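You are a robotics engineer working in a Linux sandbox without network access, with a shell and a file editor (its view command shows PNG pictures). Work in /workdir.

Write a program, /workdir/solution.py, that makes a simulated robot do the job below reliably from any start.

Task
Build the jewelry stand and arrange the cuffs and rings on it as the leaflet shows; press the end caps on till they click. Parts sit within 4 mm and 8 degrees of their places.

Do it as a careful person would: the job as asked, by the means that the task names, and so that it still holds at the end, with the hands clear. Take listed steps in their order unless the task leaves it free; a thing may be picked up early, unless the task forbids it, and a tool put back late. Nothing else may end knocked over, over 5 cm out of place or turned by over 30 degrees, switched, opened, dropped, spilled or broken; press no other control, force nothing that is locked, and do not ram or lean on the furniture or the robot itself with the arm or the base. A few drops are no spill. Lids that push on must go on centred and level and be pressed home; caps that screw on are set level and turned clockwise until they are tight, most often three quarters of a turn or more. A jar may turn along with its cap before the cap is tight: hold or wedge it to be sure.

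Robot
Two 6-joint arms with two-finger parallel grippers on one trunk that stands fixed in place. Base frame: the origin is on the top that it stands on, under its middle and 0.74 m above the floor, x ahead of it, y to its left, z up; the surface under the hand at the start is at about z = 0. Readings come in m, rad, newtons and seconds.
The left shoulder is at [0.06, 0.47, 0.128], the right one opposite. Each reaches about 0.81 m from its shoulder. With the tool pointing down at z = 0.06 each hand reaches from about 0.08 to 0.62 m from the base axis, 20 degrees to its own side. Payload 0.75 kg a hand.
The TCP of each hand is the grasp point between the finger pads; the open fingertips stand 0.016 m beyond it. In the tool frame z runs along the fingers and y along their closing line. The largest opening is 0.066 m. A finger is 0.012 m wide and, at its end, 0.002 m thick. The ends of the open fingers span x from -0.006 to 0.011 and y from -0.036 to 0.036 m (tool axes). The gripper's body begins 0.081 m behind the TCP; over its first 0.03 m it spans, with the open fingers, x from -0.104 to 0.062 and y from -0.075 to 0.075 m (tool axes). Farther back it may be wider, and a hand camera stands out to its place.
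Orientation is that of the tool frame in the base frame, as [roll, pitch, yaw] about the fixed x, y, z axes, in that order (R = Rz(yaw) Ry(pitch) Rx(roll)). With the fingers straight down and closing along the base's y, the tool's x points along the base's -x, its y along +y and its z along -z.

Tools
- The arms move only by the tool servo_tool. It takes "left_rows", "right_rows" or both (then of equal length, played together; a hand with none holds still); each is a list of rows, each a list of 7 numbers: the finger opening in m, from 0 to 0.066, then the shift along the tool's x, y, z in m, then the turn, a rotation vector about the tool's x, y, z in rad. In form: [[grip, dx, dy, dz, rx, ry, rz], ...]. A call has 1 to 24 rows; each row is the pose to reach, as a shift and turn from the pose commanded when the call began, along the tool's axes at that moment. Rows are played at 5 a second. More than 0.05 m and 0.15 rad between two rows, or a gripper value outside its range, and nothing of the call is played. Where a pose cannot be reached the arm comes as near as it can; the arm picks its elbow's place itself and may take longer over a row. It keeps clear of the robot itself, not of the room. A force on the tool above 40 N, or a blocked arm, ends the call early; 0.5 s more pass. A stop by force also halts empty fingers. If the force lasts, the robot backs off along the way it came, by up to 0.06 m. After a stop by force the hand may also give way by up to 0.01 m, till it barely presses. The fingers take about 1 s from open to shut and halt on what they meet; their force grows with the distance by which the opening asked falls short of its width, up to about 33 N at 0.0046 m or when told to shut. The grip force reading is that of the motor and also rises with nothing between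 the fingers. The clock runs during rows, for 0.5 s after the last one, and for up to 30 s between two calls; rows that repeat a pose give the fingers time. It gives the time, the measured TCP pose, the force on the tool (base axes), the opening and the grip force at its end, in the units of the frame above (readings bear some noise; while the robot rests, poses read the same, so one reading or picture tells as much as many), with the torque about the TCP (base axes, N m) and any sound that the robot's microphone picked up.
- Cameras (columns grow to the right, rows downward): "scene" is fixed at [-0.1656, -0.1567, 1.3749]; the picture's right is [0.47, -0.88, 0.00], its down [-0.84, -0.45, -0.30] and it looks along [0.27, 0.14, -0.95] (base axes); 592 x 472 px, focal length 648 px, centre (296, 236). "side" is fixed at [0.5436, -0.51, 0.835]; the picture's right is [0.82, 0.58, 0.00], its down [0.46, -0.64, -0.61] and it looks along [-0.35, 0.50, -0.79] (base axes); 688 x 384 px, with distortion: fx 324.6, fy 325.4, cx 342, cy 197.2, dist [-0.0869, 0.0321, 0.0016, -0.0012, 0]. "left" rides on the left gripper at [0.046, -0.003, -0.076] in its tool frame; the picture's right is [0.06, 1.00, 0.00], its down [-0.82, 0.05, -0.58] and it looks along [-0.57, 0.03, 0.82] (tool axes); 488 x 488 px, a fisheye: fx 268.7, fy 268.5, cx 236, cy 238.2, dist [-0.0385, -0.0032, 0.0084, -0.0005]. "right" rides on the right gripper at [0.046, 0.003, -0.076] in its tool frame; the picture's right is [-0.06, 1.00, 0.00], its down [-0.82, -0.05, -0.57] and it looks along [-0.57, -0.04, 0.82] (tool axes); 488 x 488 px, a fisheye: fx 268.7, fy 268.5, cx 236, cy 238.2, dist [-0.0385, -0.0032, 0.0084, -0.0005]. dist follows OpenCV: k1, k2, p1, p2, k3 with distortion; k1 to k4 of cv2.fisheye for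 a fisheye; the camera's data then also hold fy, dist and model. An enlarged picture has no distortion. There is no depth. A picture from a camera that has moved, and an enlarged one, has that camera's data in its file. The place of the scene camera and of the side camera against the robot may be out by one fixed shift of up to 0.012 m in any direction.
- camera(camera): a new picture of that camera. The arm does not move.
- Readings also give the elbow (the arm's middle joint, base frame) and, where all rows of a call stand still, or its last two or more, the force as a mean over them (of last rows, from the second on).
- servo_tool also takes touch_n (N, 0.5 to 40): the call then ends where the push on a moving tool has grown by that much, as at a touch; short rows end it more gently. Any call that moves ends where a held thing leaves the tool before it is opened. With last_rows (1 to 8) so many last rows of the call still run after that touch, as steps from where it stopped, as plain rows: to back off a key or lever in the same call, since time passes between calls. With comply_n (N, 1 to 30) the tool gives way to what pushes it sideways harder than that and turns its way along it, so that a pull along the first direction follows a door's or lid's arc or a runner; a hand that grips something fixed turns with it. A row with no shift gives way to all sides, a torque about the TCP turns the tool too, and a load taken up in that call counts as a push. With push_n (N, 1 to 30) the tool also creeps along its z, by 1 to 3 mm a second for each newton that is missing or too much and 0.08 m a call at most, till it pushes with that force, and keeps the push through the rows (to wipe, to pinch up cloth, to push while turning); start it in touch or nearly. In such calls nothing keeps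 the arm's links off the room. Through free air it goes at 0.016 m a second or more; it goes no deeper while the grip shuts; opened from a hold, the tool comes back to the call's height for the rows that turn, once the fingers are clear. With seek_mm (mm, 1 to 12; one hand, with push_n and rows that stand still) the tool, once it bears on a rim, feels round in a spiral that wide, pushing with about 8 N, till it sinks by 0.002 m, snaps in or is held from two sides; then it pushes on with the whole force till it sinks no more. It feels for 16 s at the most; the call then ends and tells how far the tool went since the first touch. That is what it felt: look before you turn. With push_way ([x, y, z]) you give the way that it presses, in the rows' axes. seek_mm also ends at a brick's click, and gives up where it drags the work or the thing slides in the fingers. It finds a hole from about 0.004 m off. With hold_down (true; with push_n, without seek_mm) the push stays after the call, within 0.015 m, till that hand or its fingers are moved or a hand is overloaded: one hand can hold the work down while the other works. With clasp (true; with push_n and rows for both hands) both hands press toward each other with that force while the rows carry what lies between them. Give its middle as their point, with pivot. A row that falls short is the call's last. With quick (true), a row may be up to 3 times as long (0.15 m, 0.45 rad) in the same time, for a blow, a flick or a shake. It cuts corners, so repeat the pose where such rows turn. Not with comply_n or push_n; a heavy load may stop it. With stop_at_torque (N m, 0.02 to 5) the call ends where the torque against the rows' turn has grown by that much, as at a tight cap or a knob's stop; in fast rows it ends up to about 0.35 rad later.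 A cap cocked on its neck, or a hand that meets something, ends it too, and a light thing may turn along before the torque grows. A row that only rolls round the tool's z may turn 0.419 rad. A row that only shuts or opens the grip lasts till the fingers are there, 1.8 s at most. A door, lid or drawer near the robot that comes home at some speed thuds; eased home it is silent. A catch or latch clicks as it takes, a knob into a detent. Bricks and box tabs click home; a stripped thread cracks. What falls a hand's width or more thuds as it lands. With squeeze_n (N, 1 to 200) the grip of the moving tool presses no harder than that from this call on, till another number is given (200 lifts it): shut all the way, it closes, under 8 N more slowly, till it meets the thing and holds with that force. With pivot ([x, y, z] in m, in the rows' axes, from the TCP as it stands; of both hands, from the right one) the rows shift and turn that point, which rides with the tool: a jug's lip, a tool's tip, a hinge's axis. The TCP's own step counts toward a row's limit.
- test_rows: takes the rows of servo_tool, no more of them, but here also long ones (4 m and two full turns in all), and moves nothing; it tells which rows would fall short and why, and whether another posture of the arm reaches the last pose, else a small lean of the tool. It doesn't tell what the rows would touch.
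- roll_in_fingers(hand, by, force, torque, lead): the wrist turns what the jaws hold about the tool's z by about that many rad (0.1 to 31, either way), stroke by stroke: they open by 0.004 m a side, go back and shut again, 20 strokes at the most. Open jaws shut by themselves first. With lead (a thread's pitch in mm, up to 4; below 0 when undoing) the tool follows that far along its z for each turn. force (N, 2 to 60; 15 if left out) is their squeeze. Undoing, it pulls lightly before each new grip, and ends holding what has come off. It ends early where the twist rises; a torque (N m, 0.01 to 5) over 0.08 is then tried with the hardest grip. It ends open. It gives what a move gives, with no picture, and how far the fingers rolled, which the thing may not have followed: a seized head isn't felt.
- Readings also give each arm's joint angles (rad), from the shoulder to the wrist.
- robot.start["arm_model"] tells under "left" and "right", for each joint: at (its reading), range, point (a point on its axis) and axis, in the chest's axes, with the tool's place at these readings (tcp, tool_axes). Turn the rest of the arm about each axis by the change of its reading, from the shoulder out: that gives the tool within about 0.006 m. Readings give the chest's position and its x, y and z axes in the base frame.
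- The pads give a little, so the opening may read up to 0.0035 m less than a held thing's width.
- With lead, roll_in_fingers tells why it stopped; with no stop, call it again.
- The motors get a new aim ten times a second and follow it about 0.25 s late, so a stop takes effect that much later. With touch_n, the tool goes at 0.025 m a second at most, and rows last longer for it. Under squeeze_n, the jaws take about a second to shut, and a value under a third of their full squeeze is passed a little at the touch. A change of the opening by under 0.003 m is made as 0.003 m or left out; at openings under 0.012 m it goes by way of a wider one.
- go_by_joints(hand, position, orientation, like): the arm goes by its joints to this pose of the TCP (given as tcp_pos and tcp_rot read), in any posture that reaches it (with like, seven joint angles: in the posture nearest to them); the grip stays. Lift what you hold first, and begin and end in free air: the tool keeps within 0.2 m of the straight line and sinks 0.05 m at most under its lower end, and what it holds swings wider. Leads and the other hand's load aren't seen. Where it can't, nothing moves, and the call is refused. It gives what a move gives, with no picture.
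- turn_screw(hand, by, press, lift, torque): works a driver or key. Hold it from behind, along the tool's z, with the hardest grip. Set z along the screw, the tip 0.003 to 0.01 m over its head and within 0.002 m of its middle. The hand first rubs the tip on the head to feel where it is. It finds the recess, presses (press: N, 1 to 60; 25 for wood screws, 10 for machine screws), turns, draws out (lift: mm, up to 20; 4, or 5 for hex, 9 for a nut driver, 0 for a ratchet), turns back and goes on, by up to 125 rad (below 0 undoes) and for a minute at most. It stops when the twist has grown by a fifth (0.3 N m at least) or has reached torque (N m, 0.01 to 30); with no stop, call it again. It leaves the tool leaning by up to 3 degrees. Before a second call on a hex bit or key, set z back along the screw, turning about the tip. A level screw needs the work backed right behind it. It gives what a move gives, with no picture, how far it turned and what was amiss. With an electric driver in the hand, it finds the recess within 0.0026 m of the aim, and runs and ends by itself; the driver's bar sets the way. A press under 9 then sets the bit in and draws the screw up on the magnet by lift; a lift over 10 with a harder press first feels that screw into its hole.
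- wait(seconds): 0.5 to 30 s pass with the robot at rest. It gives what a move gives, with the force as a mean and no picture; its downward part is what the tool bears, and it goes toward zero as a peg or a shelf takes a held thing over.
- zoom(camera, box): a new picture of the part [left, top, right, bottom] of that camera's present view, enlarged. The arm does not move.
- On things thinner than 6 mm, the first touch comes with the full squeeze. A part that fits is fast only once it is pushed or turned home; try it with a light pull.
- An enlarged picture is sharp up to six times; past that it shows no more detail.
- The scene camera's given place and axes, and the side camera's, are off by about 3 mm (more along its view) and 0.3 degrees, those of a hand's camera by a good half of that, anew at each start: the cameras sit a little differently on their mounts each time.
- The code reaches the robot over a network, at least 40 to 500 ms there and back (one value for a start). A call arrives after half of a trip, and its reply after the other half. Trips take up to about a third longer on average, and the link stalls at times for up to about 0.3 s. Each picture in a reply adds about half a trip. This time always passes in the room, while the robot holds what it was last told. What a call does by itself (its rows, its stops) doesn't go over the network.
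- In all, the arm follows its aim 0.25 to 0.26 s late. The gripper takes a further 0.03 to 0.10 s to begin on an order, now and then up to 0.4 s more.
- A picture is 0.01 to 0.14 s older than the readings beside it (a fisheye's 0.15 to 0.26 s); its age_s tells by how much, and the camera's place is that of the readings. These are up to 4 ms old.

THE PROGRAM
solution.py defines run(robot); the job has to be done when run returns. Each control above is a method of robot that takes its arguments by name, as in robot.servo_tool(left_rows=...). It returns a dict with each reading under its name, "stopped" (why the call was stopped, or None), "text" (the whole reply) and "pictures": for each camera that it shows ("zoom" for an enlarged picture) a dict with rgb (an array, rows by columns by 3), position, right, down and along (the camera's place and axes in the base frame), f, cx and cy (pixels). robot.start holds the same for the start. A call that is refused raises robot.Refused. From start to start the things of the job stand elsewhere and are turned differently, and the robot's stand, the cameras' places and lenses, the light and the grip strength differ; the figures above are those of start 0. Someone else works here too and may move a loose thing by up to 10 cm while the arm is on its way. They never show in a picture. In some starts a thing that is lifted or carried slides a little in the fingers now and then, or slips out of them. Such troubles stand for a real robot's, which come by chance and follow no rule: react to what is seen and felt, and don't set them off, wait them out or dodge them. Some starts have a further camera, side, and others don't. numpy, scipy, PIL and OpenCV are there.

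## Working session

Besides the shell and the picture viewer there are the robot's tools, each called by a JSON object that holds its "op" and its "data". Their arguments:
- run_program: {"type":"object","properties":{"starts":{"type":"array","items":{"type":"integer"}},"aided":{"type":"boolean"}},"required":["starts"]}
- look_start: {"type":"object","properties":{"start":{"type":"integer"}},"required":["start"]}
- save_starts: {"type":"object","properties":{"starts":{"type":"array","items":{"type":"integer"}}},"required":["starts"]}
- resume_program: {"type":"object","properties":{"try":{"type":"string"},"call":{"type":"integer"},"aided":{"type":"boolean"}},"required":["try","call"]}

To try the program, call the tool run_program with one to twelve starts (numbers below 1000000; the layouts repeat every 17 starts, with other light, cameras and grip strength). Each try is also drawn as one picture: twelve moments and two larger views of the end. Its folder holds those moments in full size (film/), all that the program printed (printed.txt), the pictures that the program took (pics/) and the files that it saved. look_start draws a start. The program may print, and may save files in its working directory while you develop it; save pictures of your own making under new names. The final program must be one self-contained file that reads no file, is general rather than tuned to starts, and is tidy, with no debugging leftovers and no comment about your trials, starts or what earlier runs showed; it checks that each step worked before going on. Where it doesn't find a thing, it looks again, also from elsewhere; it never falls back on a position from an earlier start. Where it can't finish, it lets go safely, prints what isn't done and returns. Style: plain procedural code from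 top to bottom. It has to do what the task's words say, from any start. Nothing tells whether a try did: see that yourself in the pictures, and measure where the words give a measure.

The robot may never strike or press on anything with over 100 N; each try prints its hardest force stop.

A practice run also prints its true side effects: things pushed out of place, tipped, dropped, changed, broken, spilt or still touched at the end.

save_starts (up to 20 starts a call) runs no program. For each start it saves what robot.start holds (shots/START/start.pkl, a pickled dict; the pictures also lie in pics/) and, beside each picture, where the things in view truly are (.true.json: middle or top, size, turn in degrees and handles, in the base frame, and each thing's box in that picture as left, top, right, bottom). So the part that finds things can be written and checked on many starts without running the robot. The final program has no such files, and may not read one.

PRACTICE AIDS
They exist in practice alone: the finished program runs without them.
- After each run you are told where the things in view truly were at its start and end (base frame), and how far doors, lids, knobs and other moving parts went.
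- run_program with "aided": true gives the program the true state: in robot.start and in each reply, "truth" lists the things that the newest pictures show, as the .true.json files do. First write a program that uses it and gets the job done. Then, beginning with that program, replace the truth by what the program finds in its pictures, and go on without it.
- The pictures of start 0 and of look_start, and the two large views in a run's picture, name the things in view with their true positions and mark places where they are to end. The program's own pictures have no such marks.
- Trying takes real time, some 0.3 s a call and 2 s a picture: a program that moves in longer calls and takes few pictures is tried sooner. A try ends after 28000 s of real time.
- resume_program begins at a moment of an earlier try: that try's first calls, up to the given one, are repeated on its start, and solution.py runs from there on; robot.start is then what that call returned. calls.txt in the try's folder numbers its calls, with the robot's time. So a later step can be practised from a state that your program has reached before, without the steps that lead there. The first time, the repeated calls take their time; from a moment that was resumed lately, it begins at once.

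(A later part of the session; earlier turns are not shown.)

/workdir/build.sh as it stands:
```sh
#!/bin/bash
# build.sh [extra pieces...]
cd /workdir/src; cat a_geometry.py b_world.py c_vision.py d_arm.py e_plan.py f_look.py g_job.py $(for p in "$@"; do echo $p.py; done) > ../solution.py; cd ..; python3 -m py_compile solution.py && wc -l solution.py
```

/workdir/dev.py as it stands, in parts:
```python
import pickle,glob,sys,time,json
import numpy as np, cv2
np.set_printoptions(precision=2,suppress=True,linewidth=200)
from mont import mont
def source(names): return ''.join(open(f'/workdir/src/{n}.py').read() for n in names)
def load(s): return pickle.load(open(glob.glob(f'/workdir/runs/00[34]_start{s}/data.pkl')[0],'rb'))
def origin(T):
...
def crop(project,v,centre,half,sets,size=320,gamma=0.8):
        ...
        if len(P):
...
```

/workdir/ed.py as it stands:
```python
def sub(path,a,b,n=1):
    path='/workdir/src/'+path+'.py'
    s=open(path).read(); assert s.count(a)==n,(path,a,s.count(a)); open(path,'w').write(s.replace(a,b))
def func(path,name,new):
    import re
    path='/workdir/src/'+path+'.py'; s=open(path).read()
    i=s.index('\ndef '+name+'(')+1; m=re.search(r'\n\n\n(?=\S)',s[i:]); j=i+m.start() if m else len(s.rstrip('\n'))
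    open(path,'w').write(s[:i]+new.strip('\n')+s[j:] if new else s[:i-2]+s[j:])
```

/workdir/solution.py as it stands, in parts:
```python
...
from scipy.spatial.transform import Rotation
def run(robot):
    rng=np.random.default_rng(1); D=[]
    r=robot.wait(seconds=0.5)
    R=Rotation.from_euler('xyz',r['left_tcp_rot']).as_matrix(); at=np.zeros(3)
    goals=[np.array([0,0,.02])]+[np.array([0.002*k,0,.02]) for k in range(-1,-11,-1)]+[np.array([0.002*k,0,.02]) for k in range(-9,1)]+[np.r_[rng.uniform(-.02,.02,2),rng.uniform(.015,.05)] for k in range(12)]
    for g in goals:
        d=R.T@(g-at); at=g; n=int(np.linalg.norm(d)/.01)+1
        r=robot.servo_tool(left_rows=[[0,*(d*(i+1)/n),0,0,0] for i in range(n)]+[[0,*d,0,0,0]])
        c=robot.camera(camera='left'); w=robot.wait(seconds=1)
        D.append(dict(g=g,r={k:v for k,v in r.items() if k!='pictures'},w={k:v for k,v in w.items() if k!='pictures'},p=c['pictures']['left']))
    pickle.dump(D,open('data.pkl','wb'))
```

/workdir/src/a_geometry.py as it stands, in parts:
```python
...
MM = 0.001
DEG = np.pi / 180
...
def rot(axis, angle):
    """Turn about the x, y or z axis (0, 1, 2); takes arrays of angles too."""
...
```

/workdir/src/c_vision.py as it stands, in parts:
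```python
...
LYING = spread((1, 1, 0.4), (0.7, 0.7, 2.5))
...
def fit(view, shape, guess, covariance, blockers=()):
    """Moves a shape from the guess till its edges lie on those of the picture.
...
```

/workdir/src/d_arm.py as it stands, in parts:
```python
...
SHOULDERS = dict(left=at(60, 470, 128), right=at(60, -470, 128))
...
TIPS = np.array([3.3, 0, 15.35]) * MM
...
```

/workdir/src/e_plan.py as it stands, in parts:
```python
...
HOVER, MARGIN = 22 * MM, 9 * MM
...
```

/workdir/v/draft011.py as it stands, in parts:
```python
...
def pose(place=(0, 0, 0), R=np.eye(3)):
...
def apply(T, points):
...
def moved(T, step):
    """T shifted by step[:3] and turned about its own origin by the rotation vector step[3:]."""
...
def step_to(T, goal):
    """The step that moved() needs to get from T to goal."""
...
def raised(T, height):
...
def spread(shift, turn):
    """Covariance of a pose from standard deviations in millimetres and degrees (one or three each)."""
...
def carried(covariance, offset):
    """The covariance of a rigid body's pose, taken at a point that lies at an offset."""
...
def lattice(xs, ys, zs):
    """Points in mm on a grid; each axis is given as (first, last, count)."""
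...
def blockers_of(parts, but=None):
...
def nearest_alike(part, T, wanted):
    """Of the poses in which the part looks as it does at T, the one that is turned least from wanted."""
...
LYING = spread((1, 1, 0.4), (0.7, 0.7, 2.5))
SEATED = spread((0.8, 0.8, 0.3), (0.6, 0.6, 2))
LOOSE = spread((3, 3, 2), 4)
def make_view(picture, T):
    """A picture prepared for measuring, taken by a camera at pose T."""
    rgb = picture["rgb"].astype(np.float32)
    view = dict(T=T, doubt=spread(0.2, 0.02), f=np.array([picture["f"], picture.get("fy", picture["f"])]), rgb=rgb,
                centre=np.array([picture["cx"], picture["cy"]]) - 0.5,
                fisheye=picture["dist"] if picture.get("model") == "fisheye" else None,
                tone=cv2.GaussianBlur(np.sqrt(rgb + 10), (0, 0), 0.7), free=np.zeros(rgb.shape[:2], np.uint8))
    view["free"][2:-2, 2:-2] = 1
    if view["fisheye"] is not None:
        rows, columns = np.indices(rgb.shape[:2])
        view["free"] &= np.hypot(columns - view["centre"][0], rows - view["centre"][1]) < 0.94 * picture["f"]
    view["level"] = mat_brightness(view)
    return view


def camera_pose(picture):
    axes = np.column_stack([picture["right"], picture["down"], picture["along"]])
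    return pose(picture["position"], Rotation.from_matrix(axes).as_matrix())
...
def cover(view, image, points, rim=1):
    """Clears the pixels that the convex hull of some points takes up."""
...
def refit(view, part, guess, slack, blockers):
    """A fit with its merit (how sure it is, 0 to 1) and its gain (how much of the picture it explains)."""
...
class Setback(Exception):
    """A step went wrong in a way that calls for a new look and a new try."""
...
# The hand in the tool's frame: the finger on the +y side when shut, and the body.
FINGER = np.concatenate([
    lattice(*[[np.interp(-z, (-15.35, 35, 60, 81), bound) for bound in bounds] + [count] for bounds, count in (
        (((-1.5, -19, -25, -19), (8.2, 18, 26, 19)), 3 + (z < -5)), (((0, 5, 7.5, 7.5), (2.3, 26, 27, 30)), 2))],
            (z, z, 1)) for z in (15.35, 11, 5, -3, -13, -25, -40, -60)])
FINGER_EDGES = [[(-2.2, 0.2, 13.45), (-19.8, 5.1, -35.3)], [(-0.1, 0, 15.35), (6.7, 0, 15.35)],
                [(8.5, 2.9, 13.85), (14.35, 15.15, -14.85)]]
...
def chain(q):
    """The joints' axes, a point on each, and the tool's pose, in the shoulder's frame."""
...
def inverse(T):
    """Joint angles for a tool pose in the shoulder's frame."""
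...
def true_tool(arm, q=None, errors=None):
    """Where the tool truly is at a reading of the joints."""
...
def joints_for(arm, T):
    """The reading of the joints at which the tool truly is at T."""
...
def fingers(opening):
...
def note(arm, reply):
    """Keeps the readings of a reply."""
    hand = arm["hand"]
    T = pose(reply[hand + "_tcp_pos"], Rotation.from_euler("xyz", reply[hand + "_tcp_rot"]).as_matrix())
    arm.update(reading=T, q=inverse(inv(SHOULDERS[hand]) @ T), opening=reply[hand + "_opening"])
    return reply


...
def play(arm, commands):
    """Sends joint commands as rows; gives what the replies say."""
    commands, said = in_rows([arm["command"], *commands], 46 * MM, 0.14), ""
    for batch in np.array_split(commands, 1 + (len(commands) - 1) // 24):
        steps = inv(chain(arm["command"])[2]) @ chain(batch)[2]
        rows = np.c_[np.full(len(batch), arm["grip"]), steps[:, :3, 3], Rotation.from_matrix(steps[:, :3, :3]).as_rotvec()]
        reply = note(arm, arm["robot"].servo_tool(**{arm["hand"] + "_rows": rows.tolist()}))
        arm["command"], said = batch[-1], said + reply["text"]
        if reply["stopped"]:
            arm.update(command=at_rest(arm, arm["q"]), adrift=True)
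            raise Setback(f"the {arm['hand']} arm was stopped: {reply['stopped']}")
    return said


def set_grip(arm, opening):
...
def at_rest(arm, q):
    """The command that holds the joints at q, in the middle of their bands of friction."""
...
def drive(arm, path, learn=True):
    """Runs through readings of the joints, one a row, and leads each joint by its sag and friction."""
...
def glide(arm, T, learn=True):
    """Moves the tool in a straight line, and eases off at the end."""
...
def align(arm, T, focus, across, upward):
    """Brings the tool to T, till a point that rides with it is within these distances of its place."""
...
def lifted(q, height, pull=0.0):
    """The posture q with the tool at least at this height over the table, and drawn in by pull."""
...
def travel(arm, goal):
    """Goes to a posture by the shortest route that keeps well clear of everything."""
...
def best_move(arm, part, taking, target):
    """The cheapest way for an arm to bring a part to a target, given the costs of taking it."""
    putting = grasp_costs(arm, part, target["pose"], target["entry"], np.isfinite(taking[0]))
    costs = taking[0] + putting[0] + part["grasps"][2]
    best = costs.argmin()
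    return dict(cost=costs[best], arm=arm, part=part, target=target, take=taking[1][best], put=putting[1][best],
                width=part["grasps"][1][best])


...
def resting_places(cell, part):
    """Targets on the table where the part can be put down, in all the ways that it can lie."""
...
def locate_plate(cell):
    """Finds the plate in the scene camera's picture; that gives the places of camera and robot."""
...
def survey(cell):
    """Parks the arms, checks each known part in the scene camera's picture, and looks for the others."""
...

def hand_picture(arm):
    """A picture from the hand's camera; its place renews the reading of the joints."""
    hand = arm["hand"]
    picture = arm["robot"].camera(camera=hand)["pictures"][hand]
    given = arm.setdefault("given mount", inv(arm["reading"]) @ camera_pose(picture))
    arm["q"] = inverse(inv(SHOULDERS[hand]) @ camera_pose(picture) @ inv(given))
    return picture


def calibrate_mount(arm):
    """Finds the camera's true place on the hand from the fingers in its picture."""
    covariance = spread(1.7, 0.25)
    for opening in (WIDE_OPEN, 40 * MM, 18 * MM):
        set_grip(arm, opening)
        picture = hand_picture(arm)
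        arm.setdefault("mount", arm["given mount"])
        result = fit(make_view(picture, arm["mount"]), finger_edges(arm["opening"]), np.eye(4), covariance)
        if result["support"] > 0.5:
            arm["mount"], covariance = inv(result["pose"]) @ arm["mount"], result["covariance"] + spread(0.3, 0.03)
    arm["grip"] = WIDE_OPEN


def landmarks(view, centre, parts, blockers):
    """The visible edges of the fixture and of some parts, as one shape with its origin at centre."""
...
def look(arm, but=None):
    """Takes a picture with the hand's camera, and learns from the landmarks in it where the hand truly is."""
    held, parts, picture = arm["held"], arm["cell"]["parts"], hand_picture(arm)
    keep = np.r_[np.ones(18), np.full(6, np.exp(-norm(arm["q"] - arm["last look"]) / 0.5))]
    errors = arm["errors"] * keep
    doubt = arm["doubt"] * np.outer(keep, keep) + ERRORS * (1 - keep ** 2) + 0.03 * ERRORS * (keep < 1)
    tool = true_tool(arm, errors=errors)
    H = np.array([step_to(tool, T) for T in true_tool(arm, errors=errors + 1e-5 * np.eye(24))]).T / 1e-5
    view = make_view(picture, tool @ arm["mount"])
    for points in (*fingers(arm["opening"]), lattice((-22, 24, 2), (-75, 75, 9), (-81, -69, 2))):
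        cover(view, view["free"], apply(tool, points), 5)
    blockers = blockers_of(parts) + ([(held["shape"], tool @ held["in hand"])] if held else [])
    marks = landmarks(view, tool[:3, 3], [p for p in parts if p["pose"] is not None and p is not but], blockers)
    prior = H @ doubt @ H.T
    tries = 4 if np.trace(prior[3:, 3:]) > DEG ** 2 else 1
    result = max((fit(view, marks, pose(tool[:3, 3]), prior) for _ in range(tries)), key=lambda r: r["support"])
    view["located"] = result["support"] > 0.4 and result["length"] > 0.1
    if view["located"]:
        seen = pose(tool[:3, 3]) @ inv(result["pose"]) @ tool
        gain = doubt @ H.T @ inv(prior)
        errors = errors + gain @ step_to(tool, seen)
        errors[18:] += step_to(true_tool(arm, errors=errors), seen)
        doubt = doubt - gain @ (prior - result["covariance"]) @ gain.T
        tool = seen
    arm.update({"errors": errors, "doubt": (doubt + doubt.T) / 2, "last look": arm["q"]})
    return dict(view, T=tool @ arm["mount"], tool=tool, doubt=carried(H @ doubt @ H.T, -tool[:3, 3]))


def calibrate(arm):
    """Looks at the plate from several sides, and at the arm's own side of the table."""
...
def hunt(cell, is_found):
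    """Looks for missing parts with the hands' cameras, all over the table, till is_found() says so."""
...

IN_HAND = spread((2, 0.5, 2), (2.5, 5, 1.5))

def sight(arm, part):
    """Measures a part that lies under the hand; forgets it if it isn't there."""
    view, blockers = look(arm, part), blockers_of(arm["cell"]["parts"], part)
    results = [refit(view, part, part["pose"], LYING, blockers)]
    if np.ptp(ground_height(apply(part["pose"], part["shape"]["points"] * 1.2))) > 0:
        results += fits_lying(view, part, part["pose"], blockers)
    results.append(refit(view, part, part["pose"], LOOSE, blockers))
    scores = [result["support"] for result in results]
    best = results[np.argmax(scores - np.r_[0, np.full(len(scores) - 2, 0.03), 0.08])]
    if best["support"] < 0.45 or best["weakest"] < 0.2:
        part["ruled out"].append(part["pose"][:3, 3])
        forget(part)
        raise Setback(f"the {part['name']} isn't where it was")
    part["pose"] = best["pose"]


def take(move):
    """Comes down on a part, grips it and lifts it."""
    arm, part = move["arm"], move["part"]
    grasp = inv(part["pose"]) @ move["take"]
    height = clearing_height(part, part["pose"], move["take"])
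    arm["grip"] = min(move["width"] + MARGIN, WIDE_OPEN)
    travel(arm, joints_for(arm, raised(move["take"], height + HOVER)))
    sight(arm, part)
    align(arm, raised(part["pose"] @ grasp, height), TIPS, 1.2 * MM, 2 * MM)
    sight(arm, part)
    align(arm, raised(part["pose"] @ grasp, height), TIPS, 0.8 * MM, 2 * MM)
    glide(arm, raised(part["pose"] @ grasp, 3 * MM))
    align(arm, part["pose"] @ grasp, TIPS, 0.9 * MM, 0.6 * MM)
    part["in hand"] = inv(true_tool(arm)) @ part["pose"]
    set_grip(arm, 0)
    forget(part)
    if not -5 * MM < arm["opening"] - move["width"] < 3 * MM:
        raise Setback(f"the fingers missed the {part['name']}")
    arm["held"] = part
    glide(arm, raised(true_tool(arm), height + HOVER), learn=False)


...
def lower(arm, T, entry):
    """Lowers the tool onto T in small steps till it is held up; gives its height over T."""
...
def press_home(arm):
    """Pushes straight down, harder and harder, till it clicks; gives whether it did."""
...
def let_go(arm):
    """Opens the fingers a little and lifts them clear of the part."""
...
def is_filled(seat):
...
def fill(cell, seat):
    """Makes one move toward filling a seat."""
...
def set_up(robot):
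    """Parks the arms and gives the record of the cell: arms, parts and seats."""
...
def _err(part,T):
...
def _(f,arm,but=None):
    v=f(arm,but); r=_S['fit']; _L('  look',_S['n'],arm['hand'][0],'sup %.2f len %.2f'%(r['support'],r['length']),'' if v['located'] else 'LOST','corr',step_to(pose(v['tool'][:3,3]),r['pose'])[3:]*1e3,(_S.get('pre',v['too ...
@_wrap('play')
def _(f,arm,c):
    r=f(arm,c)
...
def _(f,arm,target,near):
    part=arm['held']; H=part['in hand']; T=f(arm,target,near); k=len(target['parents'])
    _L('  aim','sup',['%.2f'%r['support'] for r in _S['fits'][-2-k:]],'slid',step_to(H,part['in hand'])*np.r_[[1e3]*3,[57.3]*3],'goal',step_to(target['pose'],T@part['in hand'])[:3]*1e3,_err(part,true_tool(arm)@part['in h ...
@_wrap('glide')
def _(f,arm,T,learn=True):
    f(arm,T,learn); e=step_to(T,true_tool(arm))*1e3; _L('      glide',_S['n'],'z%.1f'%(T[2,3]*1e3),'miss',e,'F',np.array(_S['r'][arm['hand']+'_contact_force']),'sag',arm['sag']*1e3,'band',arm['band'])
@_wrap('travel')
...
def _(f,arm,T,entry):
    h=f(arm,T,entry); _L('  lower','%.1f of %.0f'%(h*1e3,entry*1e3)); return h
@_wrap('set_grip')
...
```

```bash
cd /workdir; export OMP_NUM_THREADS=1 OPENBLAS_NUM_THREADS=1; cat > i4.py <<'E'
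from i1 import *
np.set_printoptions(precision=1,suppress=True,linewidth=200)
D=pickle.load(open('runs/013_start0/data.pkl','rb'))
def tcp(r): return pose(r['left_tcp_pos'],Rotation.from_euler('xyz',r['left_tcp_rot']).as_matrix())
def fkq(r):
    q=np.delete(np.array(r['left_joint angles']),2)*READING_SIGNS['left']; return SHOULDERS['left']@chain(q)[2]
M=pose(np.array([46,-3,-76])*MM,Rotation.from_euler('xyz',[-35.05,0,86.55],degrees=True).as_matrix())
O=at(375,60,0); prev=None
C0=pose(np.array([35+2,-86-2,202-2])*MM,np.eye(3))
out=[]
for i,d in enumerate(D):
    c=inv(O)@camera_pose(d['p']); 
    v=make_view(d['p'],c if prev is None else c@prev)
    tool=v['T']@inv(M)
    for pts in fingers(.036): cover(v,v['free'],apply(tool,pts),5)
    v['free'][160:245,160:320]=0; v['free'][445:]=0
    for k in range(3 if prev is not None else 6):
        marks=landmarks(v,tool[:3,3],[],SCREENS)
        r=max((fit(v,marks,pose(tool[:3,3]),spread(8,3) if prev is None and k==0 else spread(1.5,.5)) for _ in range(1 if prev is not None else 5)),key=lambda r:r['support'])
        v['T']=pose(tool[:3,3])@inv(r['pose'])@v['T']; tool=v['T']@inv(M)
    prev=inv(c)@v['T']
    out.append(np.array([d['g'],tcp(d['r'])[:3,3],tcp(d['w'])[:3,3],fkq(d['r'])[:3,3],fkq(d['w'])[:3,3],(camera_pose(d['p'])@inv(M))[:3,3],(O@tool)[:3,3]])*1e3)
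    g,a,b,f,f2,cm,im=out[-1]
    print(i,'%.2f'%r['support'],'g',g,'tcp-g',a-g-out[0][1]+out[0][0],'wait-tcp',b-a,'fk-tcp',f-a,'cam-tcp',cm-a,'img-tcp',im-a,'img-cam',im-cm)
E
python3 i4.py
```

```text
0 0.84 g [ 0.  0. 20.] tcp-g [0. 0. 0.] wait-tcp [ 0.1 -0.2  0.8] fk-tcp [ 0.3 -0.2 -0.4] cam-tcp [-0.5 -1.1  1.6] img-tcp [-5.  -5.5  9.9] img-cam [-4.5 -4.4  8.3]
1 0.84 g [-2.  0. 20.] tcp-g [ 2.2 -0.1  1.1] wait-tcp [-0.1 -0.3  0.5] fk-tcp [ 0.1 -0.1 -0.6] cam-tcp [-0.5 -1.   1.8] img-tcp [-5.  -5.6 10.2] img-cam [-4.5 -4.5  8.4]
2 0.85 g [-4.  0. 20.] tcp-g [ 3.9 -0.2  2.1] wait-tcp [-0.4  0.1  0.4] fk-tcp [ 0.3  0.5 -0.7] cam-tcp [-0.5 -0.8  1.8] img-tcp [-4.9 -5.4 10.3] img-cam [-4.5 -4.6  8.6]
3 0.84 g [-6.  0. 20.] tcp-g [4.2 0.5 2. ] wait-tcp [-0.3 -0.1  0.3] fk-tcp [ 0.2  0.3 -0.2] cam-tcp [-0.6 -1.3  1.6] img-tcp [-4.9 -5.9 10.2] img-cam [-4.4 -4.5  8.7]
4 0.83 g [-8.  0. 20.] tcp-g [4.3 0.7 1.6] wait-tcp [-0.3  0.   0.3] fk-tcp [-0.4 -0.5 -0.1] cam-tcp [-0.4 -1.   1.5] img-tcp [-5.  -5.7 10.3] img-cam [-4.6 -4.7  8.8]
5 0.83 g [-10.   0.  20.] tcp-g [ 3.8 -0.4  2.5] wait-tcp [-0.3  0.   0.3] fk-tcp [ 0.1  0.3 -0.1] cam-tcp [-0.5 -1.   1.5] img-tcp [-4.8 -5.8 10.2] img-cam [-4.3 -4.8  8.7]
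6 0.82 g [-12.   0.  20.] tcp-g [3.8 0.  2.5] wait-tcp [-0.3 -0.1  0.3] fk-tcp [ 0.1 -0.3  0.1] cam-tcp [-0.3 -1.1  1.9] img-tcp [-4.7 -6.  10.6] img-cam [-4.3 -4.9  8.7]
7 0.84 g [-14.   0.  20.] tcp-g [3.9 0.  2.1] wait-tcp [-0.3  0.   0.3] fk-tcp [ 0.   0.3 -0.3] cam-tcp [-0.5 -0.8  1.4] img-tcp [-5.  -5.7 10.3] img-cam [-4.5 -5.   8.9]
8 0.83 g [-16.   0.  20.] tcp-g [ 4.  -0.7  2.2] wait-tcp [-0.3  0.1  0.2] fk-tcp [-0.5  0.3 -0.1] cam-tcp [-0.6 -0.7  1.8] img-tcp [-4.9 -5.7 10.5] img-cam [-4.3 -5.   8.7]
9 0.84 g [-18.   0.  20.] tcp-g [ 3.7 -0.1  3.4] wait-tcp [-0.3  0.   0.3] fk-tcp [-0.2  0.   0.5] cam-tcp [-0.6 -1.2  1.8] img-tcp [-5.1 -5.9 10.5] img-cam [-4.5 -4.8  8.7]
10 0.84 g [-20.   0.  20.] tcp-g [4.4 0.  2.9] wait-tcp [-1.   0.4  0.5] fk-tcp [-0.2 -0.2  0.4] cam-tcp [-0.6 -0.5  2.1] img-tcp [-5.  -5.6 10.8] img-cam [-4.3 -5.1  8.7]
11 0.84 g [-18.   0.  20.] tcp-g [1.3 0.3 3.8] wait-tcp [ 0.3 -0.4  0.6] fk-tcp [ 0.5 -0.   0.2] cam-tcp [-0.4 -1.   1.8] img-tcp [-4.7 -6.  10.4] img-cam [-4.3 -5.   8.6]
12 0.85 g [-16.   0.  20.] tcp-g [-0.2 -0.9  7.8] wait-tcp [ 0.3 -0.3  0.5] fk-tcp [-0.4 -0.4  0.1] cam-tcp [-0.3 -0.9  1.8] img-tcp [-4.9 -5.7 10.4] img-cam [-4.7 -4.8  8.6]
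13 0.85 g [-14.   0.  20.] tcp-g [-1.8 -1.3  8.8] wait-tcp [ 0.1 -0.1  0.4] fk-tcp [-0.5 -0.5  0.8] cam-tcp [-0.4 -1.   1.7] img-tcp [-5.1 -5.6 10.4] img-cam [-4.7 -4.6  8.7]
14 0.86 g [-12.   0.  20.] tcp-g [-3.5 -1.7 10.2] wait-tcp [ 0.6 -0.3  0.9] fk-tcp [ 0.4  0.2 -0.1] cam-tcp [-0.4 -1.   1.8] img-tcp [-5.1 -5.4 10.3] img-cam [-4.6 -4.4  8.6]
15 0.84 g [-10.   0.  20.] tcp-g [-3.5 -3.1 12.9] wait-tcp [ 0.4 -0.1  0.2] fk-tcp [-0.  -0.4  1. ] cam-tcp [-0.4 -0.7  1.7] img-tcp [-5.3 -5.3 10.4] img-cam [-4.8 -4.6  8.7]
16 0.87 g [-8.  0. 20.] tcp-g [-4.2 -3.2 13. ] wait-tcp [0.7 0.2 0.3] fk-tcp [-0.2 -0.  -0.1] cam-tcp [ 0.1 -0.8  1.8] img-tcp [-4.8 -5.2 10.3] img-cam [-4.9 -4.4  8.5]
17 0.85 g [-6.  0. 20.] tcp-g [-3.1 -2.  12.7] wait-tcp [ 0.4 -0.1  0.2] fk-tcp [-0.4 -0.2 -1. ] cam-tcp [-0.3 -1.3  1.7] img-tcp [-5.1 -5.7 10.1] img-cam [-4.8 -4.4  8.4]
18 0.84 g [-4.  0. 20.] tcp-g [-3.5 -2.3 13. ] wait-tcp [0.4 0.  0.2] fk-tcp [-0.2 -0.3 -0.3] cam-tcp [-0.5 -1.1  1.4] img-tcp [-5.2 -5.4  9.9] img-cam [-4.7 -4.3  8.5]
19 0.84 g [-2.  0. 20.] tcp-g [-3.7 -2.  12.8] wait-tcp [0.3 0.  0.1] fk-tcp [ 0.1 -0.4  0.6] cam-tcp [-0.2 -1.1  1.8] img-tcp [-5.2 -5.5 10.3] img-cam [-5.  -4.4  8.5]
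20 0.84 g [ 0.  0. 20.] tcp-g [-3.5 -2.8 12.3] wait-tcp [0.4 0.1 0.1] fk-tcp [-0.3 -0.2  0.2] cam-tcp [-0.4 -1.1  1.9] img-tcp [-5.2 -5.3 10.3] img-cam [-4.8 -4.2  8.3]
21 0.86 g [ 0.5 18.  20. ] tcp-g [-1.6 -3.8  1.6] wait-tcp [0.1 0.2 0.3] fk-tcp [-0.6 -0.6 -0.4] cam-tcp [-0.2 -0.9  1.5] img-tcp [-4.2 -5.5  9.8] img-cam [-4.1 -4.5  8.3]
22 0.87 g [17.9 -7.5 29.8] tcp-g [ 2.4 -1.6 17.1] wait-tcp [-0.1  0.  -0.5] fk-tcp [-0.7 -0.4 -0.3] cam-tcp [-0.6 -0.8  1.5] img-tcp [-6.9 -3.6  9.3] img-cam [-6.3 -2.8  7.9]
23 0.88 g [13.1 -3.6 34.2] tcp-g [ 3.7 -1.5  0.1] wait-tcp [-0.2 -0.1  0.4] fk-tcp [-0.6 -0.4 -0.1] cam-tcp [-0.5 -1.   1.7] img-tcp [-6.3 -4.6  9.9] img-cam [-5.8 -3.6  8.2]
24 0.85 g [-18.9  10.1  33.8] tcp-g [4.3 1.5 2.2] wait-tcp [-0.3 -0.1  0.3] fk-tcp [ 0.5 -0.1 -0.4] cam-tcp [-0.8 -1.   1.6] img-tcp [-4.9 -6.  10.2] img-cam [-4.1 -5.   8.6]
25 0.83 g [-6.8 11.5 25.6] tcp-g [-2.2 -1.2 12.9] wait-tcp [ 0.3 -0.1  0.2] fk-tcp [ 0.   0.  -0.1] cam-tcp [-0.5 -1.1  1.6] img-tcp [-4.9 -5.3 10. ] img-cam [-4.4 -4.3  8.4]
26 0.83 g [ -1.9 -14.6  29.1] tcp-g [ 1.9  2.1 13.3] wait-tcp [ 0.  -0.3  0.1] fk-tcp [ 0.1 -0.3  0.7] cam-tcp [-0.5 -1.2  1.8] img-tcp [-6.  -5.2 10.3] img-cam [-5.5 -3.9  8.5]
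27 0.86 g [-11.9  -9.5  41.3] tcp-g [3.6 0.2 0.9] wait-tcp [-0.3  0.   0.3] fk-tcp [0.3 0.1 0.1] cam-tcp [-0.7 -1.1  1.8] img-tcp [-5.9 -5.7 10.6] img-cam [-5.2 -4.6  8.9]
28 0.86 g [-8.8 -0.6 49.3] tcp-g [-0.6 -4.5  1.6] wait-tcp [0.  0.3 0.3] fk-tcp [ 0.4  0.4 -0.5] cam-tcp [-0.4 -0.8  1.6] img-tcp [-5.6 -5.1 10.2] img-cam [-5.2 -4.3  8.7]
29 0.87 g [18.5  9.  33.9] tcp-g [-2.6 -2.3 12.8] wait-tcp [ 0.3 -0.1  0.1] fk-tcp [-0.1 -0.3  0.5] cam-tcp [-0.5 -0.9  1.3] img-tcp [-5.8 -4.3  9.6] img-cam [-5.3 -3.4  8.3]
30 0.85 g [ -8.9 -13.6  48.9] tcp-g [1.6 0.9 8.2] wait-tcp [ 0.  -0.2  0.4] fk-tcp [0.2 0.  0.4] cam-tcp [-0.3 -0.9  1.7] img-tcp [-6.3 -4.9 10.2] img-cam [-6.  -4.   8.5]
31 0.84 g [  0.6 -15.4  36.8] tcp-g [-3.4 -2.2 13.1] wait-tcp [0.4 0.  0.1] fk-tcp [-0.1 -0.1  0.5] cam-tcp [-0.3 -1.   1.8] img-tcp [-6.7 -4.7  9.7] img-cam [-6.3 -3.7  8. ]
32 0.87 g [11.1  4.5 47.1] tcp-g [-0.9 -4.3  1.6] wait-tcp [0.  0.3 0.3] fk-tcp [ 0.4 -0.1  0.4] cam-tcp [-0.5 -0.9  1.8] img-tcp [-6.  -4.5 10.1] img-cam [-5.5 -3.5  8.4]
```

```bash
cd /workdir; df -h . | tail -1; cat > e3.py <<'E'
from ed import *
sub('d_arm','''arm.update(reading=T, q=inverse(inv(SHOULDERS[hand]) @ T), opening=reply[hand + "_opening"])''','''arm.update(q=inverse(inv(SHOULDERS[hand]) @ T), opening=reply[hand + "_opening"])''')
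sub('d_arm','''arm.update(command=at_rest(arm, arm["q"]), adrift=True)''','''arm.update(command=arm["q"], adrift=True)''')
sub('d_arm','''FINGER = np.concatenate([
    lattice(*[[np.interp(-z, (-15.35, 35, 60, 81), bound) for bound in bounds] + [count] for bounds, count in (
        (((-1.5, -19, -25, -19), (8.2, 18, 26, 19)), 3 + (z < -5)), (((0, 5, 7.5, 7.5), (2.3, 26, 27, 30)), 2))],
            (z, z, 1)) for z in (15.35, 11, 5, -3, -13, -25, -40, -60)])
''','''FINGER_SLICES = [lattice((back, front, 3 + (z < -5)), (inner, outer, 2), (z, z, 1))
                 for z, back, front, inner, outer in (
                     (15.35, -1.5, 8.2, 0, 2.3), (11, -3, 9, 0.4, 4.3), (5, -5.1, 10.2, 1, 7.2),
                     (-3, -7.9, 11.8, 1.8, 10.9), (-13, -11.4, 13.7, 2.8, 15.6), (-25, -15.5, 16.1, 4, 21.3),
                     (-40, -20.2, 19.6, 5.5, 26.2), (-60, -25, 26, 7.5, 27), (-75, -21, 21, 7.5, 30))]
FINGER = np.concatenate(FINGER_SLICES[:-1])
''')
sub('c_vision','''SEATED = spread(''','''LEVEL = spread((1, 1, 0.1), (0.2, 0.2, 2.5))
SEATED = spread(''')
func('f_look','hand_picture','''
def hand_picture(arm):
    note(arm, arm["robot"].wait(seconds=0.5))
    return arm["robot"].camera(camera=arm["hand"])["pictures"][arm["hand"]]


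def cover_hand(view, tool, opening):
    """Leaves out what the fingers and the gripper's body hide from the hand's camera."""
    for near, far in zip(FINGER_SLICES[:-1], FINGER_SLICES[1:]):
        for side in (1, -1):
            cover(view, view["free"], apply(tool, (np.r_[near, far] + Y * opening / 2) * [1, side, 1]), 5)
    for y in range(-75, 75, 10):
        cover(view, view["free"], apply(tool, lattice((-22, 24, 2), (y, y + 10, 2), (-81, -69, 2))), 5)
''')
sub('f_look','''arm.setdefault("mount", arm["given mount"])''','''arm.setdefault("mount", inv(SHOULDERS[arm["hand"]] @ chain(arm["q"])[2]) @ camera_pose(picture))''')
sub('f_look','''    for points in (*fingers(arm["opening"]), lattice((-22, 24, 2), (-75, 75, 9), (-81, -69, 2))):
        cover(view, view["free"], apply(tool, points), 5)
''','''    cover_hand(view, tool, arm["opening"])
''')
sub('f_look','''    return view



def forget''','''    return view


def forget''')
sub('e_plan','''                width=part["grasps"][1][best])''','''                width=part["grasps"][1][best], grasp=np.arange(len(costs)) == best)''')
sub('g_job','''IN_HAND = spread((2, 0.5, 2), (2.5, 5, 1.5))''','''# How far a held part may be from where it is expected: squared up by the pads, after a slide, or askew.
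IN_HAND = spread((0.7, 0.05, 0.7), (0.05, 1, 0.05)), spread((6, 0.05, 6), (0.05, 12, 0.05)), spread((3, 1, 3), 6)''')
sub('g_job','''results = [refit(view, part, part["pose"], LYING, blockers)]''','''results = [refit(view, part, part["pose"], LEVEL, blockers)]''')
sub('g_job','''    part["in hand"] = inv(true_tool(arm)) @ part["pose"]
    set_grip(arm, 0)
''','''    offset = step_to(np.eye(4), inv(true_tool(arm)) @ part["pose"] @ grasp)
    part["in hand"] = moved(np.eye(4), offset * [1, 0, 1, 0, 1, 0]) @ inv(grasp)
    set_grip(arm, 0)
''')
sub('g_job','''    arm["held"] = part
''','''    arm.update(held=part, move=move)
''')
func('g_job','aim','''
def sight_in_hand(arm, view):
    """Measures how the part sits in the fingers."""
    part, turn = arm["held"], np.kron(np.eye(2), view["tool"][:3, :3])
    results = [fit(view, part["shape"], view["tool"] @ part["in hand"],
                   turn @ carried(slack, part["in hand"][:3, 3] - TIPS) @ turn.T, blockers_of(arm["cell"]["parts"]))
               for slack in IN_HAND]
    best = results[np.argmax([result["support"] for result in results] - np.array([0, 0.05, 0.15]))]
    if best["support"] < 0.4:
        raise Setback(f"the {part['name']} isn't seen in the hand")
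    part["in hand"] = inv(view["tool"]) @ best["pose"]


def aim(arm, target, near):
    """Measures the held part and what it goes onto; gives the tool's pose that puts the one on the other."""
    part, parts, view = arm["held"], arm["cell"]["parts"], look(arm)
    sight_in_hand(arm, view)
    goal = target["pose"].copy()
    for seat in target["parents"]:
        parent = seat["part"]
        blockers = [*blockers_of(parts, parent), (part["shape"], view["tool"] @ part["in hand"])]
        result = refit(view, parent, parent["pose"], SEATED, blockers)
        if result["support"] > 0.4:
            parent["pose"] = result["pose"]
        shift = nearest_alike(parent, parent["pose"], seat["pose"]) @ inv(seat["pose"])
        point = np.r_[seat["pose"][:2, 3], goal[2, 3]]
        goal[:2, 3] += (apply(shift, point) - point)[:2] / len(target["parents"])
        if part["kind"] == "cap":
            goal[:3, :3] = rot(2, np.arctan2(shift[1, 0], shift[0, 0])) @ goal[:3, :3]
    return nearest_alike(part, goal, near @ part["in hand"]) @ inv(part["in hand"])
''')
func('g_job','put','''
def set_in(arm, target, T):
    """Lowers the held part into its place; where it lands on a rim, lifts it and tries a little aside."""
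    part, entry = arm["held"], target["entry"]
    foot = np.r_[target["pose"][:2, 3], apply(target["pose"], part["shape"]["points"])[:, 2].min()]
    T = aim(arm, target, T)
    align(arm, raised(T, entry + 5 * MM), apply(inv(T), foot), 1.2 * MM, 1.5 * MM)
    for attempt in range(14):
        T = aim(arm, target, T)
        aside = pose(rot(2, 2.4 * attempt) @ Y * 0.7 * MM * np.sqrt(max(attempt - 1, 0)))
        align(arm, raised(aside @ T, entry + 3.5 * MM), apply(inv(T), foot), 0.6 * MM, 1.5 * MM)
        if lower(arm, aside @ T, entry) < max(0.45 * entry if entry < 20 * MM else 0, 3.5 * MM):
            return
        glide(arm, raised(T, entry + 6 * MM), learn=False)
    raise Setback(f"the {part['name']} doesn't go in")


def put(move):
    """Carries the held part to its target, sets it in, lets go and checks how it sits."""
    arm, part, target = move["arm"], move["part"], move["target"]
    travel(arm, joints_for(arm, raised(move["put"], target["entry"] + 4 * MM + HOVER)))
    set_in(arm, target, move["put"])
    clicked = part["kind"] != "cap" or not target["seat"] or press_home(arm)
    let_go(arm)
    sight(arm, part)
    miss = step_to(nearest_alike(part, part["pose"], target["pose"]), target["pose"])
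    if target["seat"] and clicked and norm(miss[:3]) < 4 * MM and norm(miss[3:5]) < 8 * DEG:
        part["seat"], target["part"] = target, part


def put_aside(arm):
    """Sets the held part down on a free spot."""
    part, move = arm["held"], arm["move"]
    taking = np.where(move["grasp"], 0, np.inf), np.zeros((len(move["grasp"]), 4, 4))
    move = min((best_move(arm, part, taking, target) for target in resting_places(arm["cell"], part)),
               key=lambda move: move["cost"])
    if not np.isfinite(move["cost"]):
        raise Setback(f"no place to put the {part['name']} down")
    put(move)
''')
func('g_job','recover','''
def rise(arm):
    if true_tool(arm)[2, 3] < 0.17:
        drive(arm, np.linspace(arm["q"], lifted(arm["q"], true_tool(arm)[2, 3] + 0.05), 6)[1:], learn=False)


def recover(arm):
    """Gets a hand empty and clear after a setback."""
    note(arm, arm["robot"].wait(seconds=1.5))
    if arm["held"] and arm["opening"] > 5 * MM:
        rise(arm)
        put_aside(arm)
    else:
        arm["held"] = None
        set_grip(arm, max(arm["grip"], arm["opening"] + MARGIN, 20 * MM))
        rise(arm)
''')
func('g_job','run','''
def run(robot):
    cell = set_up(robot)
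    locate_plate(cell)
    survey(cell)
    for arm in cell["arms"]:
        calibrate(arm)
    hunt(cell, lambda: all(part["pose"] is not None for part in cell["parts"]))
    for seat in cell["seats"]:
        for _ in range(3):
            try:
                fill(cell, seat)
            except Setback as setback:
                print("Setback:", setback)
                for arm in cell["arms"]:
                    recover(arm)
            if is_filled(seat):
                break
        else:
            break
    survey(cell)
    print("Not done:", [seat["name"] for seat in cell["seats"] if not is_filled(seat)])
''')
sub('z_debug','''['%.2f'%r['support'] for r in _S['fits'][-2-k:]]''','''' '.join('%.2f'%r['support'] for r in _S['fits'][-3-k:])''')
sub('z_debug','''    v=f(arm,but); r=_S['fit'];''','''    v=f(arm,but); r=_S['fit']
    _pickle.dump(dict(png=cv2.imencode('.png',v['rgb'].astype(np.uint8))[1],free=np.packbits(v['free']),**{k:v[k] for k in('T','tool','f','centre','fisheye','doubt')},opening=arm['opening'],hand=arm['hand'],parts=[(p['name'],p['pose']) for p in arm['cell']['parts']],held=arm['held'] and (arm['held']['name'],arm['held']['in hand']),truth=_S['truth'],O=_S['O']),open('ov/%03d.pkl'%_S['n'],'wb'))
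   ''')
sub('z_debug','''e=step_to(T,true_tool(arm))*1e3; _L('      glide',_S['n'],'z%.1f'%(T[2,3]*1e3),'miss',e,'F',np.array(_S['r'][arm['hand']+'_contact_force']),'sag',arm['sag']*1e3,'band',arm['band'])''','''e=step_to(T,true_tool(arm))*1e3; _L('      glide',_S['n'],'z%.1f'%(T[2,3]*1e3),'miss',e,'F',np.array(_S['r'][arm['hand']+'_contact_force']),*(['sag',arm['sag']*1e3,'band',arm['band']] if learn else [_err(arm['held'],true_tool(arm)@arm['held']['in hand']) if arm['held'] else '']))''')
sub('z_debug','''h=f(arm,T,entry); _L('  lower','%.1f of %.0f'%(h*1e3,entry*1e3)); return h''','''h=f(arm,T,entry); p=arm['held']; _L('  lower',_S['n'],'%.1f of %.0f'%(h*1e3,entry*1e3),_p(true_tool(arm)@p['in hand']),_err(p,true_tool(arm)@p['in hand'])); return h''')
E
python3 e3.py && ./build.sh z_debug && python3 - <<'E'
import numpy as np
from solution import *
for s in FINGER_SLICES: print(s.min(0)*1e3,s.max(0)*1e3)
E
cat > lg.sh <<'E'
#!/bin/bash
# lg.sh run-dir [pattern]  : the main lines of a log
grep -E "${2:-PLAN|PUT|SETBACK|lower|pressed|REPLY|LOST|END|Error|found.*None}" runs/$1*/log.txt -h | sed -E 's/ +/ /g; s/\[ /[/g; s/ \]/]/g' | cut -c1-${3:-170}
E
chmod +x lg.sh
```

```text
/dev/vda        252G  2.7G   79G   4% /
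1607 solution.py
[-1.5  0.  15.4] [ 8.2  2.3 15.4]
[-3.   0.4 11. ] [ 9.   4.3 11. ]
[-5.1  1.   5. ] [10.2  7.2  5. ]
[-7.9  1.8 -3. ] [11.8 10.9 -3. ]
[-11.4   2.8 -13. ] [ 13.7  15.6 -13. ]
[-15.5   4.  -25. ] [ 16.1  21.3 -25. ]
[-20.2   5.5 -40. ] [ 19.6  26.2 -40. ]
[-25.    7.5 -60. ] [ 26.  27. -60.]
[-21.    7.5 -75. ] [ 21.  30. -75.]
```

{"op": "run_program", "data": {"starts": [0,4,6], "aided": true}}

```text
start 0: the program crashed; ended at 478 s after 265 calls; force stops 0; side effects: jewelry bar is still touched; picture: runs/014_start0/film.png
truly, at the start (base frame, m): walnut upright middle [0.299, 0.368, 0.064], turned 59.0 degrees; walnut upright middle [0.433, 0.373, 0.064], turned 38.0 degrees; velvet bar middle [0.36, 0.305, 0.025], turned -90.0 degrees; gold cuff middle [0.356, -0.174, 0.033], turned -170.0 degrees; silver cuff middle [0.269, 0.055, 0.033], turned -164.0 degrees; black cuff middle [0.315, -0.197, 0.033], turned 0.0 degrees; teal cuff middle [0.17, -0.197, 0.028], turned 108.0 degrees; ring cone middle [0.45, -0.12, 0.047], turned -90.0 degrees; ring cone middle [0.45, -0.175, 0.047], turned -90.0 degrees; gold ring middle [0.335, -0.289, 0.014], turned -168.0 degrees; red ring middle [0.446, -0.309, 0.014], turned -136.0 degrees; silver ring middle [0.152, 0.01, 0.005], turned 13.0 degrees; green ring middle [0.173, -0.25, 0.005], turned -41.0 degrees; pink earring dish middle [0.251, 0.257, 0.022], turned -106.0 degrees; brass end cap middle [0.163, 0.239, 0.012], turned 133.0 degrees; brass end cap middle [0.216, 0.347, 0.016], turned 165.0 degrees
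truly, at the end (base frame, m): walnut upright middle [0.113, 0.06, 0.055], turned 43.0 degrees; walnut upright middle [0.41, 0.146, 0.071], turned -90.0 degrees; velvet bar middle [0.175, 0.125, 0.064], turned -134.0 degrees; gold cuff middle [0.356, -0.174, 0.033], turned -170.0 degrees; silver cuff middle [0.269, 0.055, 0.033], turned -164.0 degrees; black cuff middle [0.315, -0.197, 0.033], turned 0.0 degrees; teal cuff middle [0.17, -0.197, 0.028], turned 108.0 degrees; ring cone middle [0.45, -0.12, 0.047], turned -90.0 degrees; ring cone middle [0.45, -0.175, 0.047], turned -90.0 degrees; gold ring middle [0.335, -0.289, 0.014], turned -168.0 degrees; red ring middle [0.446, -0.309, 0.014], turned -136.0 degrees; silver ring middle [0.152, 0.01, 0.005], turned 13.0 degrees; green ring middle [0.173, -0.25, 0.005], turned -41.0 degrees; pink earring dish middle [0.251, 0.257, 0.022], turned -106.0 degrees; brass end cap middle [0.163, 0.239, 0.012], turned 133.0 degrees; brass end cap middle [0.106, 0.054, 0.107], turned -137.0 degrees
^^^^^^^^^^^^^^^^^^^^^^^^^^^^^^^^^^^^^^^^^^^^^^^^^^^
  File "solution.py", line 1583, in p
    r=g(arm,c); _L('    press',step_to(T,true_tool(arm))*1e3,np.array(_S['r'][arm['hand']+'_contact_force'])); return r
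  File "solution.py", line 1510, in <lambda>
    f=globals()[name]; globals()[name]=lambda *a,**k:w(f,*a,**k)
                                                     ~^^^^^^^^^^
  File "solution.py", line 1555, in _
    r=f(arm,c)
  File "solution.py", line 831, in play
    raise Setback(f"the {arm['hand']} arm was stopped: {reply['stopped']}")
<run_path>.Setback: the left arm was stopped: stopped in row 1 (left hand): the held thing left the tool; the commanded pose is now the measured one

During handling of the above exception, another exception occurred:

Traceback (most recent call last):
  File "solution.py", line 1605, in run
    try: _real_run(_Spy(robot))
         ~~~~~~~~~^^^^^^^^^^^^^
  File "solution.py", line 1474, in run
    recover(arm)
    ~~~~~~~^^^^^
  File "solution.py", line 1407, in recover
    put_aside(arm)
    ~~~~~~~~~^^^^^
  File "solution.py", line 1394, in put_aside
    put(move)
    ~~~^^^^^^
  File "solution.py", line 1510, in <lambda>
    f=globals()[name]; globals()[name]=lambda *a,**k:w(f,*a,**k)
                                                     ~^^^^^^^^^^
  File "solution.py", line 1594, in _
    f(m); _L('PUT',m['part']['name'],'seated' if m['part']['seat'] else 'loose',_p(m['part']['pose']))
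    ~^^^
  File "solution.py", line 1377, in put
    set_in(arm, target, move["put"])
    ~~~~~~^^^^^^^^^^^^^^^^^^^^^^^^^^
  File "solution.py", line 1361, in set_in
    T = aim(arm, target, T)
  File "solution.py", line 1510, in <lambda>
    f=globals()[name]; globals()[name]=lambda *a,**k:w(f,*a,**k)
                                                     ~^^^^^^^^^^
  File "solution.py", line 1565, in _
    part=arm['held']; H=part['in hand']; T=f(arm,target,near); k=len(target['parents'])
                                           ~^^^^^^^^^^^^^^^^^
  File "solution.py", line 1306, in aim
    sight_in_hand(arm, view)
    ~~~~~~~~~~~~~^^^^^^^^^^^
  File "solution.py", line 1299, in sight_in_hand
    raise Setback(f"the {part['name']} isn't seen in the hand")
<run_path>.Setback: the gold cap isn't seen in the hand

start 4: the program ran to its end; ended at 709 s after 253 calls; force stops 0; side effects: none; picture: runs/014_start4/film.png
truly, at the start (base frame, m): walnut upright middle [0.352, 0.314, 0.064], turned -180.0 degrees; walnut upright middle [0.139, 0.313, 0.064], turned 119.0 degrees; velvet bar middle [0.233, 0.357, 0.025], turned 97.0 degrees; gold cuff middle [0.159, -0.194, 0.033], turned 13.0 degrees; silver cuff middle [0.163, -0.091, 0.033], turned -54.0 degrees; black cuff middle [0.383, -0.373, 0.033], turned 117.0 degrees; teal cuff middle [0.11, 0.024, 0.024], turned -22.0 degrees; ring cone middle [0.4, -0.17, 0.047], turned -90.0 degrees; ring cone middle [0.4, -0.225, 0.047], turned -90.0 degrees; gold ring middle [0.35, -0.165, 0.014], turned -117.0 degrees; red ring middle [0.121, -0.278, 0.005], turned 72.0 degrees; silver ring middle [0.2, -0.375, 0.014], turned 150.0 degrees; green ring middle [0.399, -0.278, 0.014], turned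 88.0 degrees; pink earring dish middle [0.173, 0.112, 0.022], turned 119.0 degrees; brass end cap middle [0.095, -0.049, 0.007], turned 58.0 degrees; brass end cap middle [0.162, 0.229, 0.016], turned 143.0 degrees
truly, at the end (base frame, m): walnut upright middle [0.361, -0.076, 0.071], turned -90.0 degrees; walnut upright middle [0.139, 0.313, 0.064], turned 119.0 degrees; velvet bar middle [0.236, 0.358, 0.025], turned 97.0 degrees; gold cuff middle [0.159, -0.194, 0.033], turned 13.0 degrees; silver cuff middle [0.163, -0.091, 0.033], turned -54.0 degrees; black cuff middle [0.383, -0.373, 0.033], turned 117.0 degrees; teal cuff middle [0.11, 0.024, 0.024], turned -22.0 degrees; ring cone middle [0.4, -0.17, 0.047], turned -90.0 degrees; ring cone middle [0.4, -0.225, 0.047], turned -90.0 degrees; gold ring middle [0.35, -0.165, 0.014], turned -117.0 degrees; red ring middle [0.121, -0.278, 0.005], turned 72.0 degrees; silver ring middle [0.2, -0.375, 0.014], turned 150.0 degrees; green ring middle [0.399, -0.278, 0.014], turned 88.0 degrees; pink earring dish middle [0.173, 0.112, 0.022], turned 119.0 degrees; brass end cap middle [0.095, -0.049, 0.007], turned 58.0 degrees; brass end cap middle [0.162, 0.229, 0.016], turned 143.0 degrees
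Setback: the walnut upright isn't where it was
Setback: no walnut upright is in sight
Setback: no walnut upright is in sight
Not done: ['walnut upright', 'velvet bar', 'gold cap', 'gold cap', 'gold cuff', 'silver cuff', 'black cuff', 'teal cuff', 'walnut cone', 'walnut cone', 'gold ring', 'silver ring', 'red ring', 'green ring', 'pink dish']

start 6: the program crashed; ended at 38 s after 23 calls; force stops 0; side effects: none; picture: runs/014_start6/film.png
truly, at the start (base frame, m): walnut upright middle [0.427, 0.283, 0.064], turned -153.0 degrees; walnut upright middle [0.327, 0.177, 0.064], turned -33.0 degrees; velvet bar middle [0.249, 0.298, 0.025], turned -175.0 degrees; gold cuff middle [0.149, -0.094, 0.024], turned -1.0 degrees; silver cuff middle [0.235, -0.365, 0.033], turned -17.0 degrees; black cuff middle [0.166, -0.328, 0.024], turned -174.0 degrees; teal cuff middle [0.165, -0.197, 0.024], turned -176.0 degrees; ring cone middle [0.45, -0.22, 0.047], turned -90.0 degrees; ring cone middle [0.45, -0.275, 0.047], turned -90.0 degrees; gold ring middle [0.213, 0.033, 0.014], turned 100.0 degrees; red ring middle [0.365, -0.304, 0.014], turned 108.0 degrees; silver ring middle [0.33, -0.405, 0.014], turned -25.0 degrees; green ring middle [0.347, -0.212, 0.014], turned -59.0 degrees; pink earring dish middle [0.191, 0.126, 0.022], turned 96.0 degrees; brass end cap middle [0.27, 0.122, 0.016], turned 104.0 degrees; brass end cap middle [0.195, 0.19, 0.016], turned 116.0 degrees
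truly, at the end (base frame, m): walnut upright middle [0.427, 0.283, 0.064], turned -153.0 degrees; walnut upright middle [0.327, 0.177, 0.064], turned -33.0 degrees; velvet bar middle [0.249, 0.298, 0.025], turned -175.0 degrees; gold cuff middle [0.149, -0.094, 0.024], turned -1.0 degrees; silver cuff middle [0.235, -0.365, 0.033], turned -17.0 degrees; black cuff middle [0.166, -0.328, 0.024], turned -174.0 degrees; teal cuff middle [0.165, -0.197, 0.024], turned -176.0 degrees; ring cone middle [0.45, -0.22, 0.047], turned -90.0 degrees; ring cone middle [0.45, -0.275, 0.047], turned -90.0 degrees; gold ring middle [0.213, 0.033, 0.014], turned 100.0 degrees; red ring middle [0.365, -0.304, 0.014], turned 108.0 degrees; silver ring middle [0.33, -0.405, 0.014], turned -25.0 degrees; green ring middle [0.347, -0.212, 0.014], turned -59.0 degrees; pink earring dish middle [0.191, 0.126, 0.022], turned 96.0 degrees; brass end cap middle [0.27, 0.122, 0.016], turned 104.0 degrees; brass end cap middle [0.195, 0.19, 0.016], turned 116.0 degrees
Traceback (most recent call last):
  File "solution.py", line 1605, in run
    try: _real_run(_Spy(robot))
         ~~~~~~~~~^^^^^^^^^^^^^
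  File "solution.py", line 1465, in run
    calibrate(arm)
    ~~~~~~~~~^^^^^
  File "solution.py", line 1225, in calibrate
    travel(arm, postures[int(share * len(postures))])
    ~~~~~~^^^^^^^^^^^^^^^^^^^^^^^^^^^^^^^^^^^^^^^^^^^
  File "solution.py", line 1510, in <lambda>
    f=globals()[name]; globals()[name]=lambda *a,**k:w(f,*a,**k)
                                                     ~^^^^^^^^^^
  File "solution.py", line 1572, in _
    t=_S['clock']; a=arm['adrift']; f(arm,q); _L('    travel',_S['n'],arm['hand'][0],'%.0fs'%(_S['clock']-t),'q',(q*57.3).round(),'miss',(arm['q']-q)*1e3,'resync' if a else '')
                                    ~^^^^^^^
  File "solution.py", line 944, in travel
    drive(arm, np.stack([np.interp(times, np.arange(last + 1), joint) for joint in path.T], 1))
    ~~~~~^^^^^^^^^^^^^^^^^^^^^^^^^^^^^^^^^^^^^^^^^^^^^^^^^^^^^^^^^^^^^^^^^^^^^^^^^^^^^^^^^^^^^^
  File "solution.py", line 855, in drive
    play(arm, [*leading, leading[-1], at_rest(arm, path[-1])])
    ~~~~^^^^^^^^^^^^^^^^^^^^^^^^^^^^^^^^^^^^^^^^^^^^^^^^^^^^^^
  File "solution.py", line 1510, in <lambda>
    f=globals()[name]; globals()[name]=lambda *a,**k:w(f,*a,**k)
                                                     ~^^^^^^^^^^
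  File "solution.py", line 1555, in _
    r=f(arm,c)
  File "solution.py", line 831, in play
    raise Setback(f"the {arm['hand']} arm was stopped: {reply['stopped']}")
<run_path>.Setback: the left arm was stopped: stopped in row 10 (left hand): the arm was blocked (upper arm on something outside); the commanded pose is now the measured one
```

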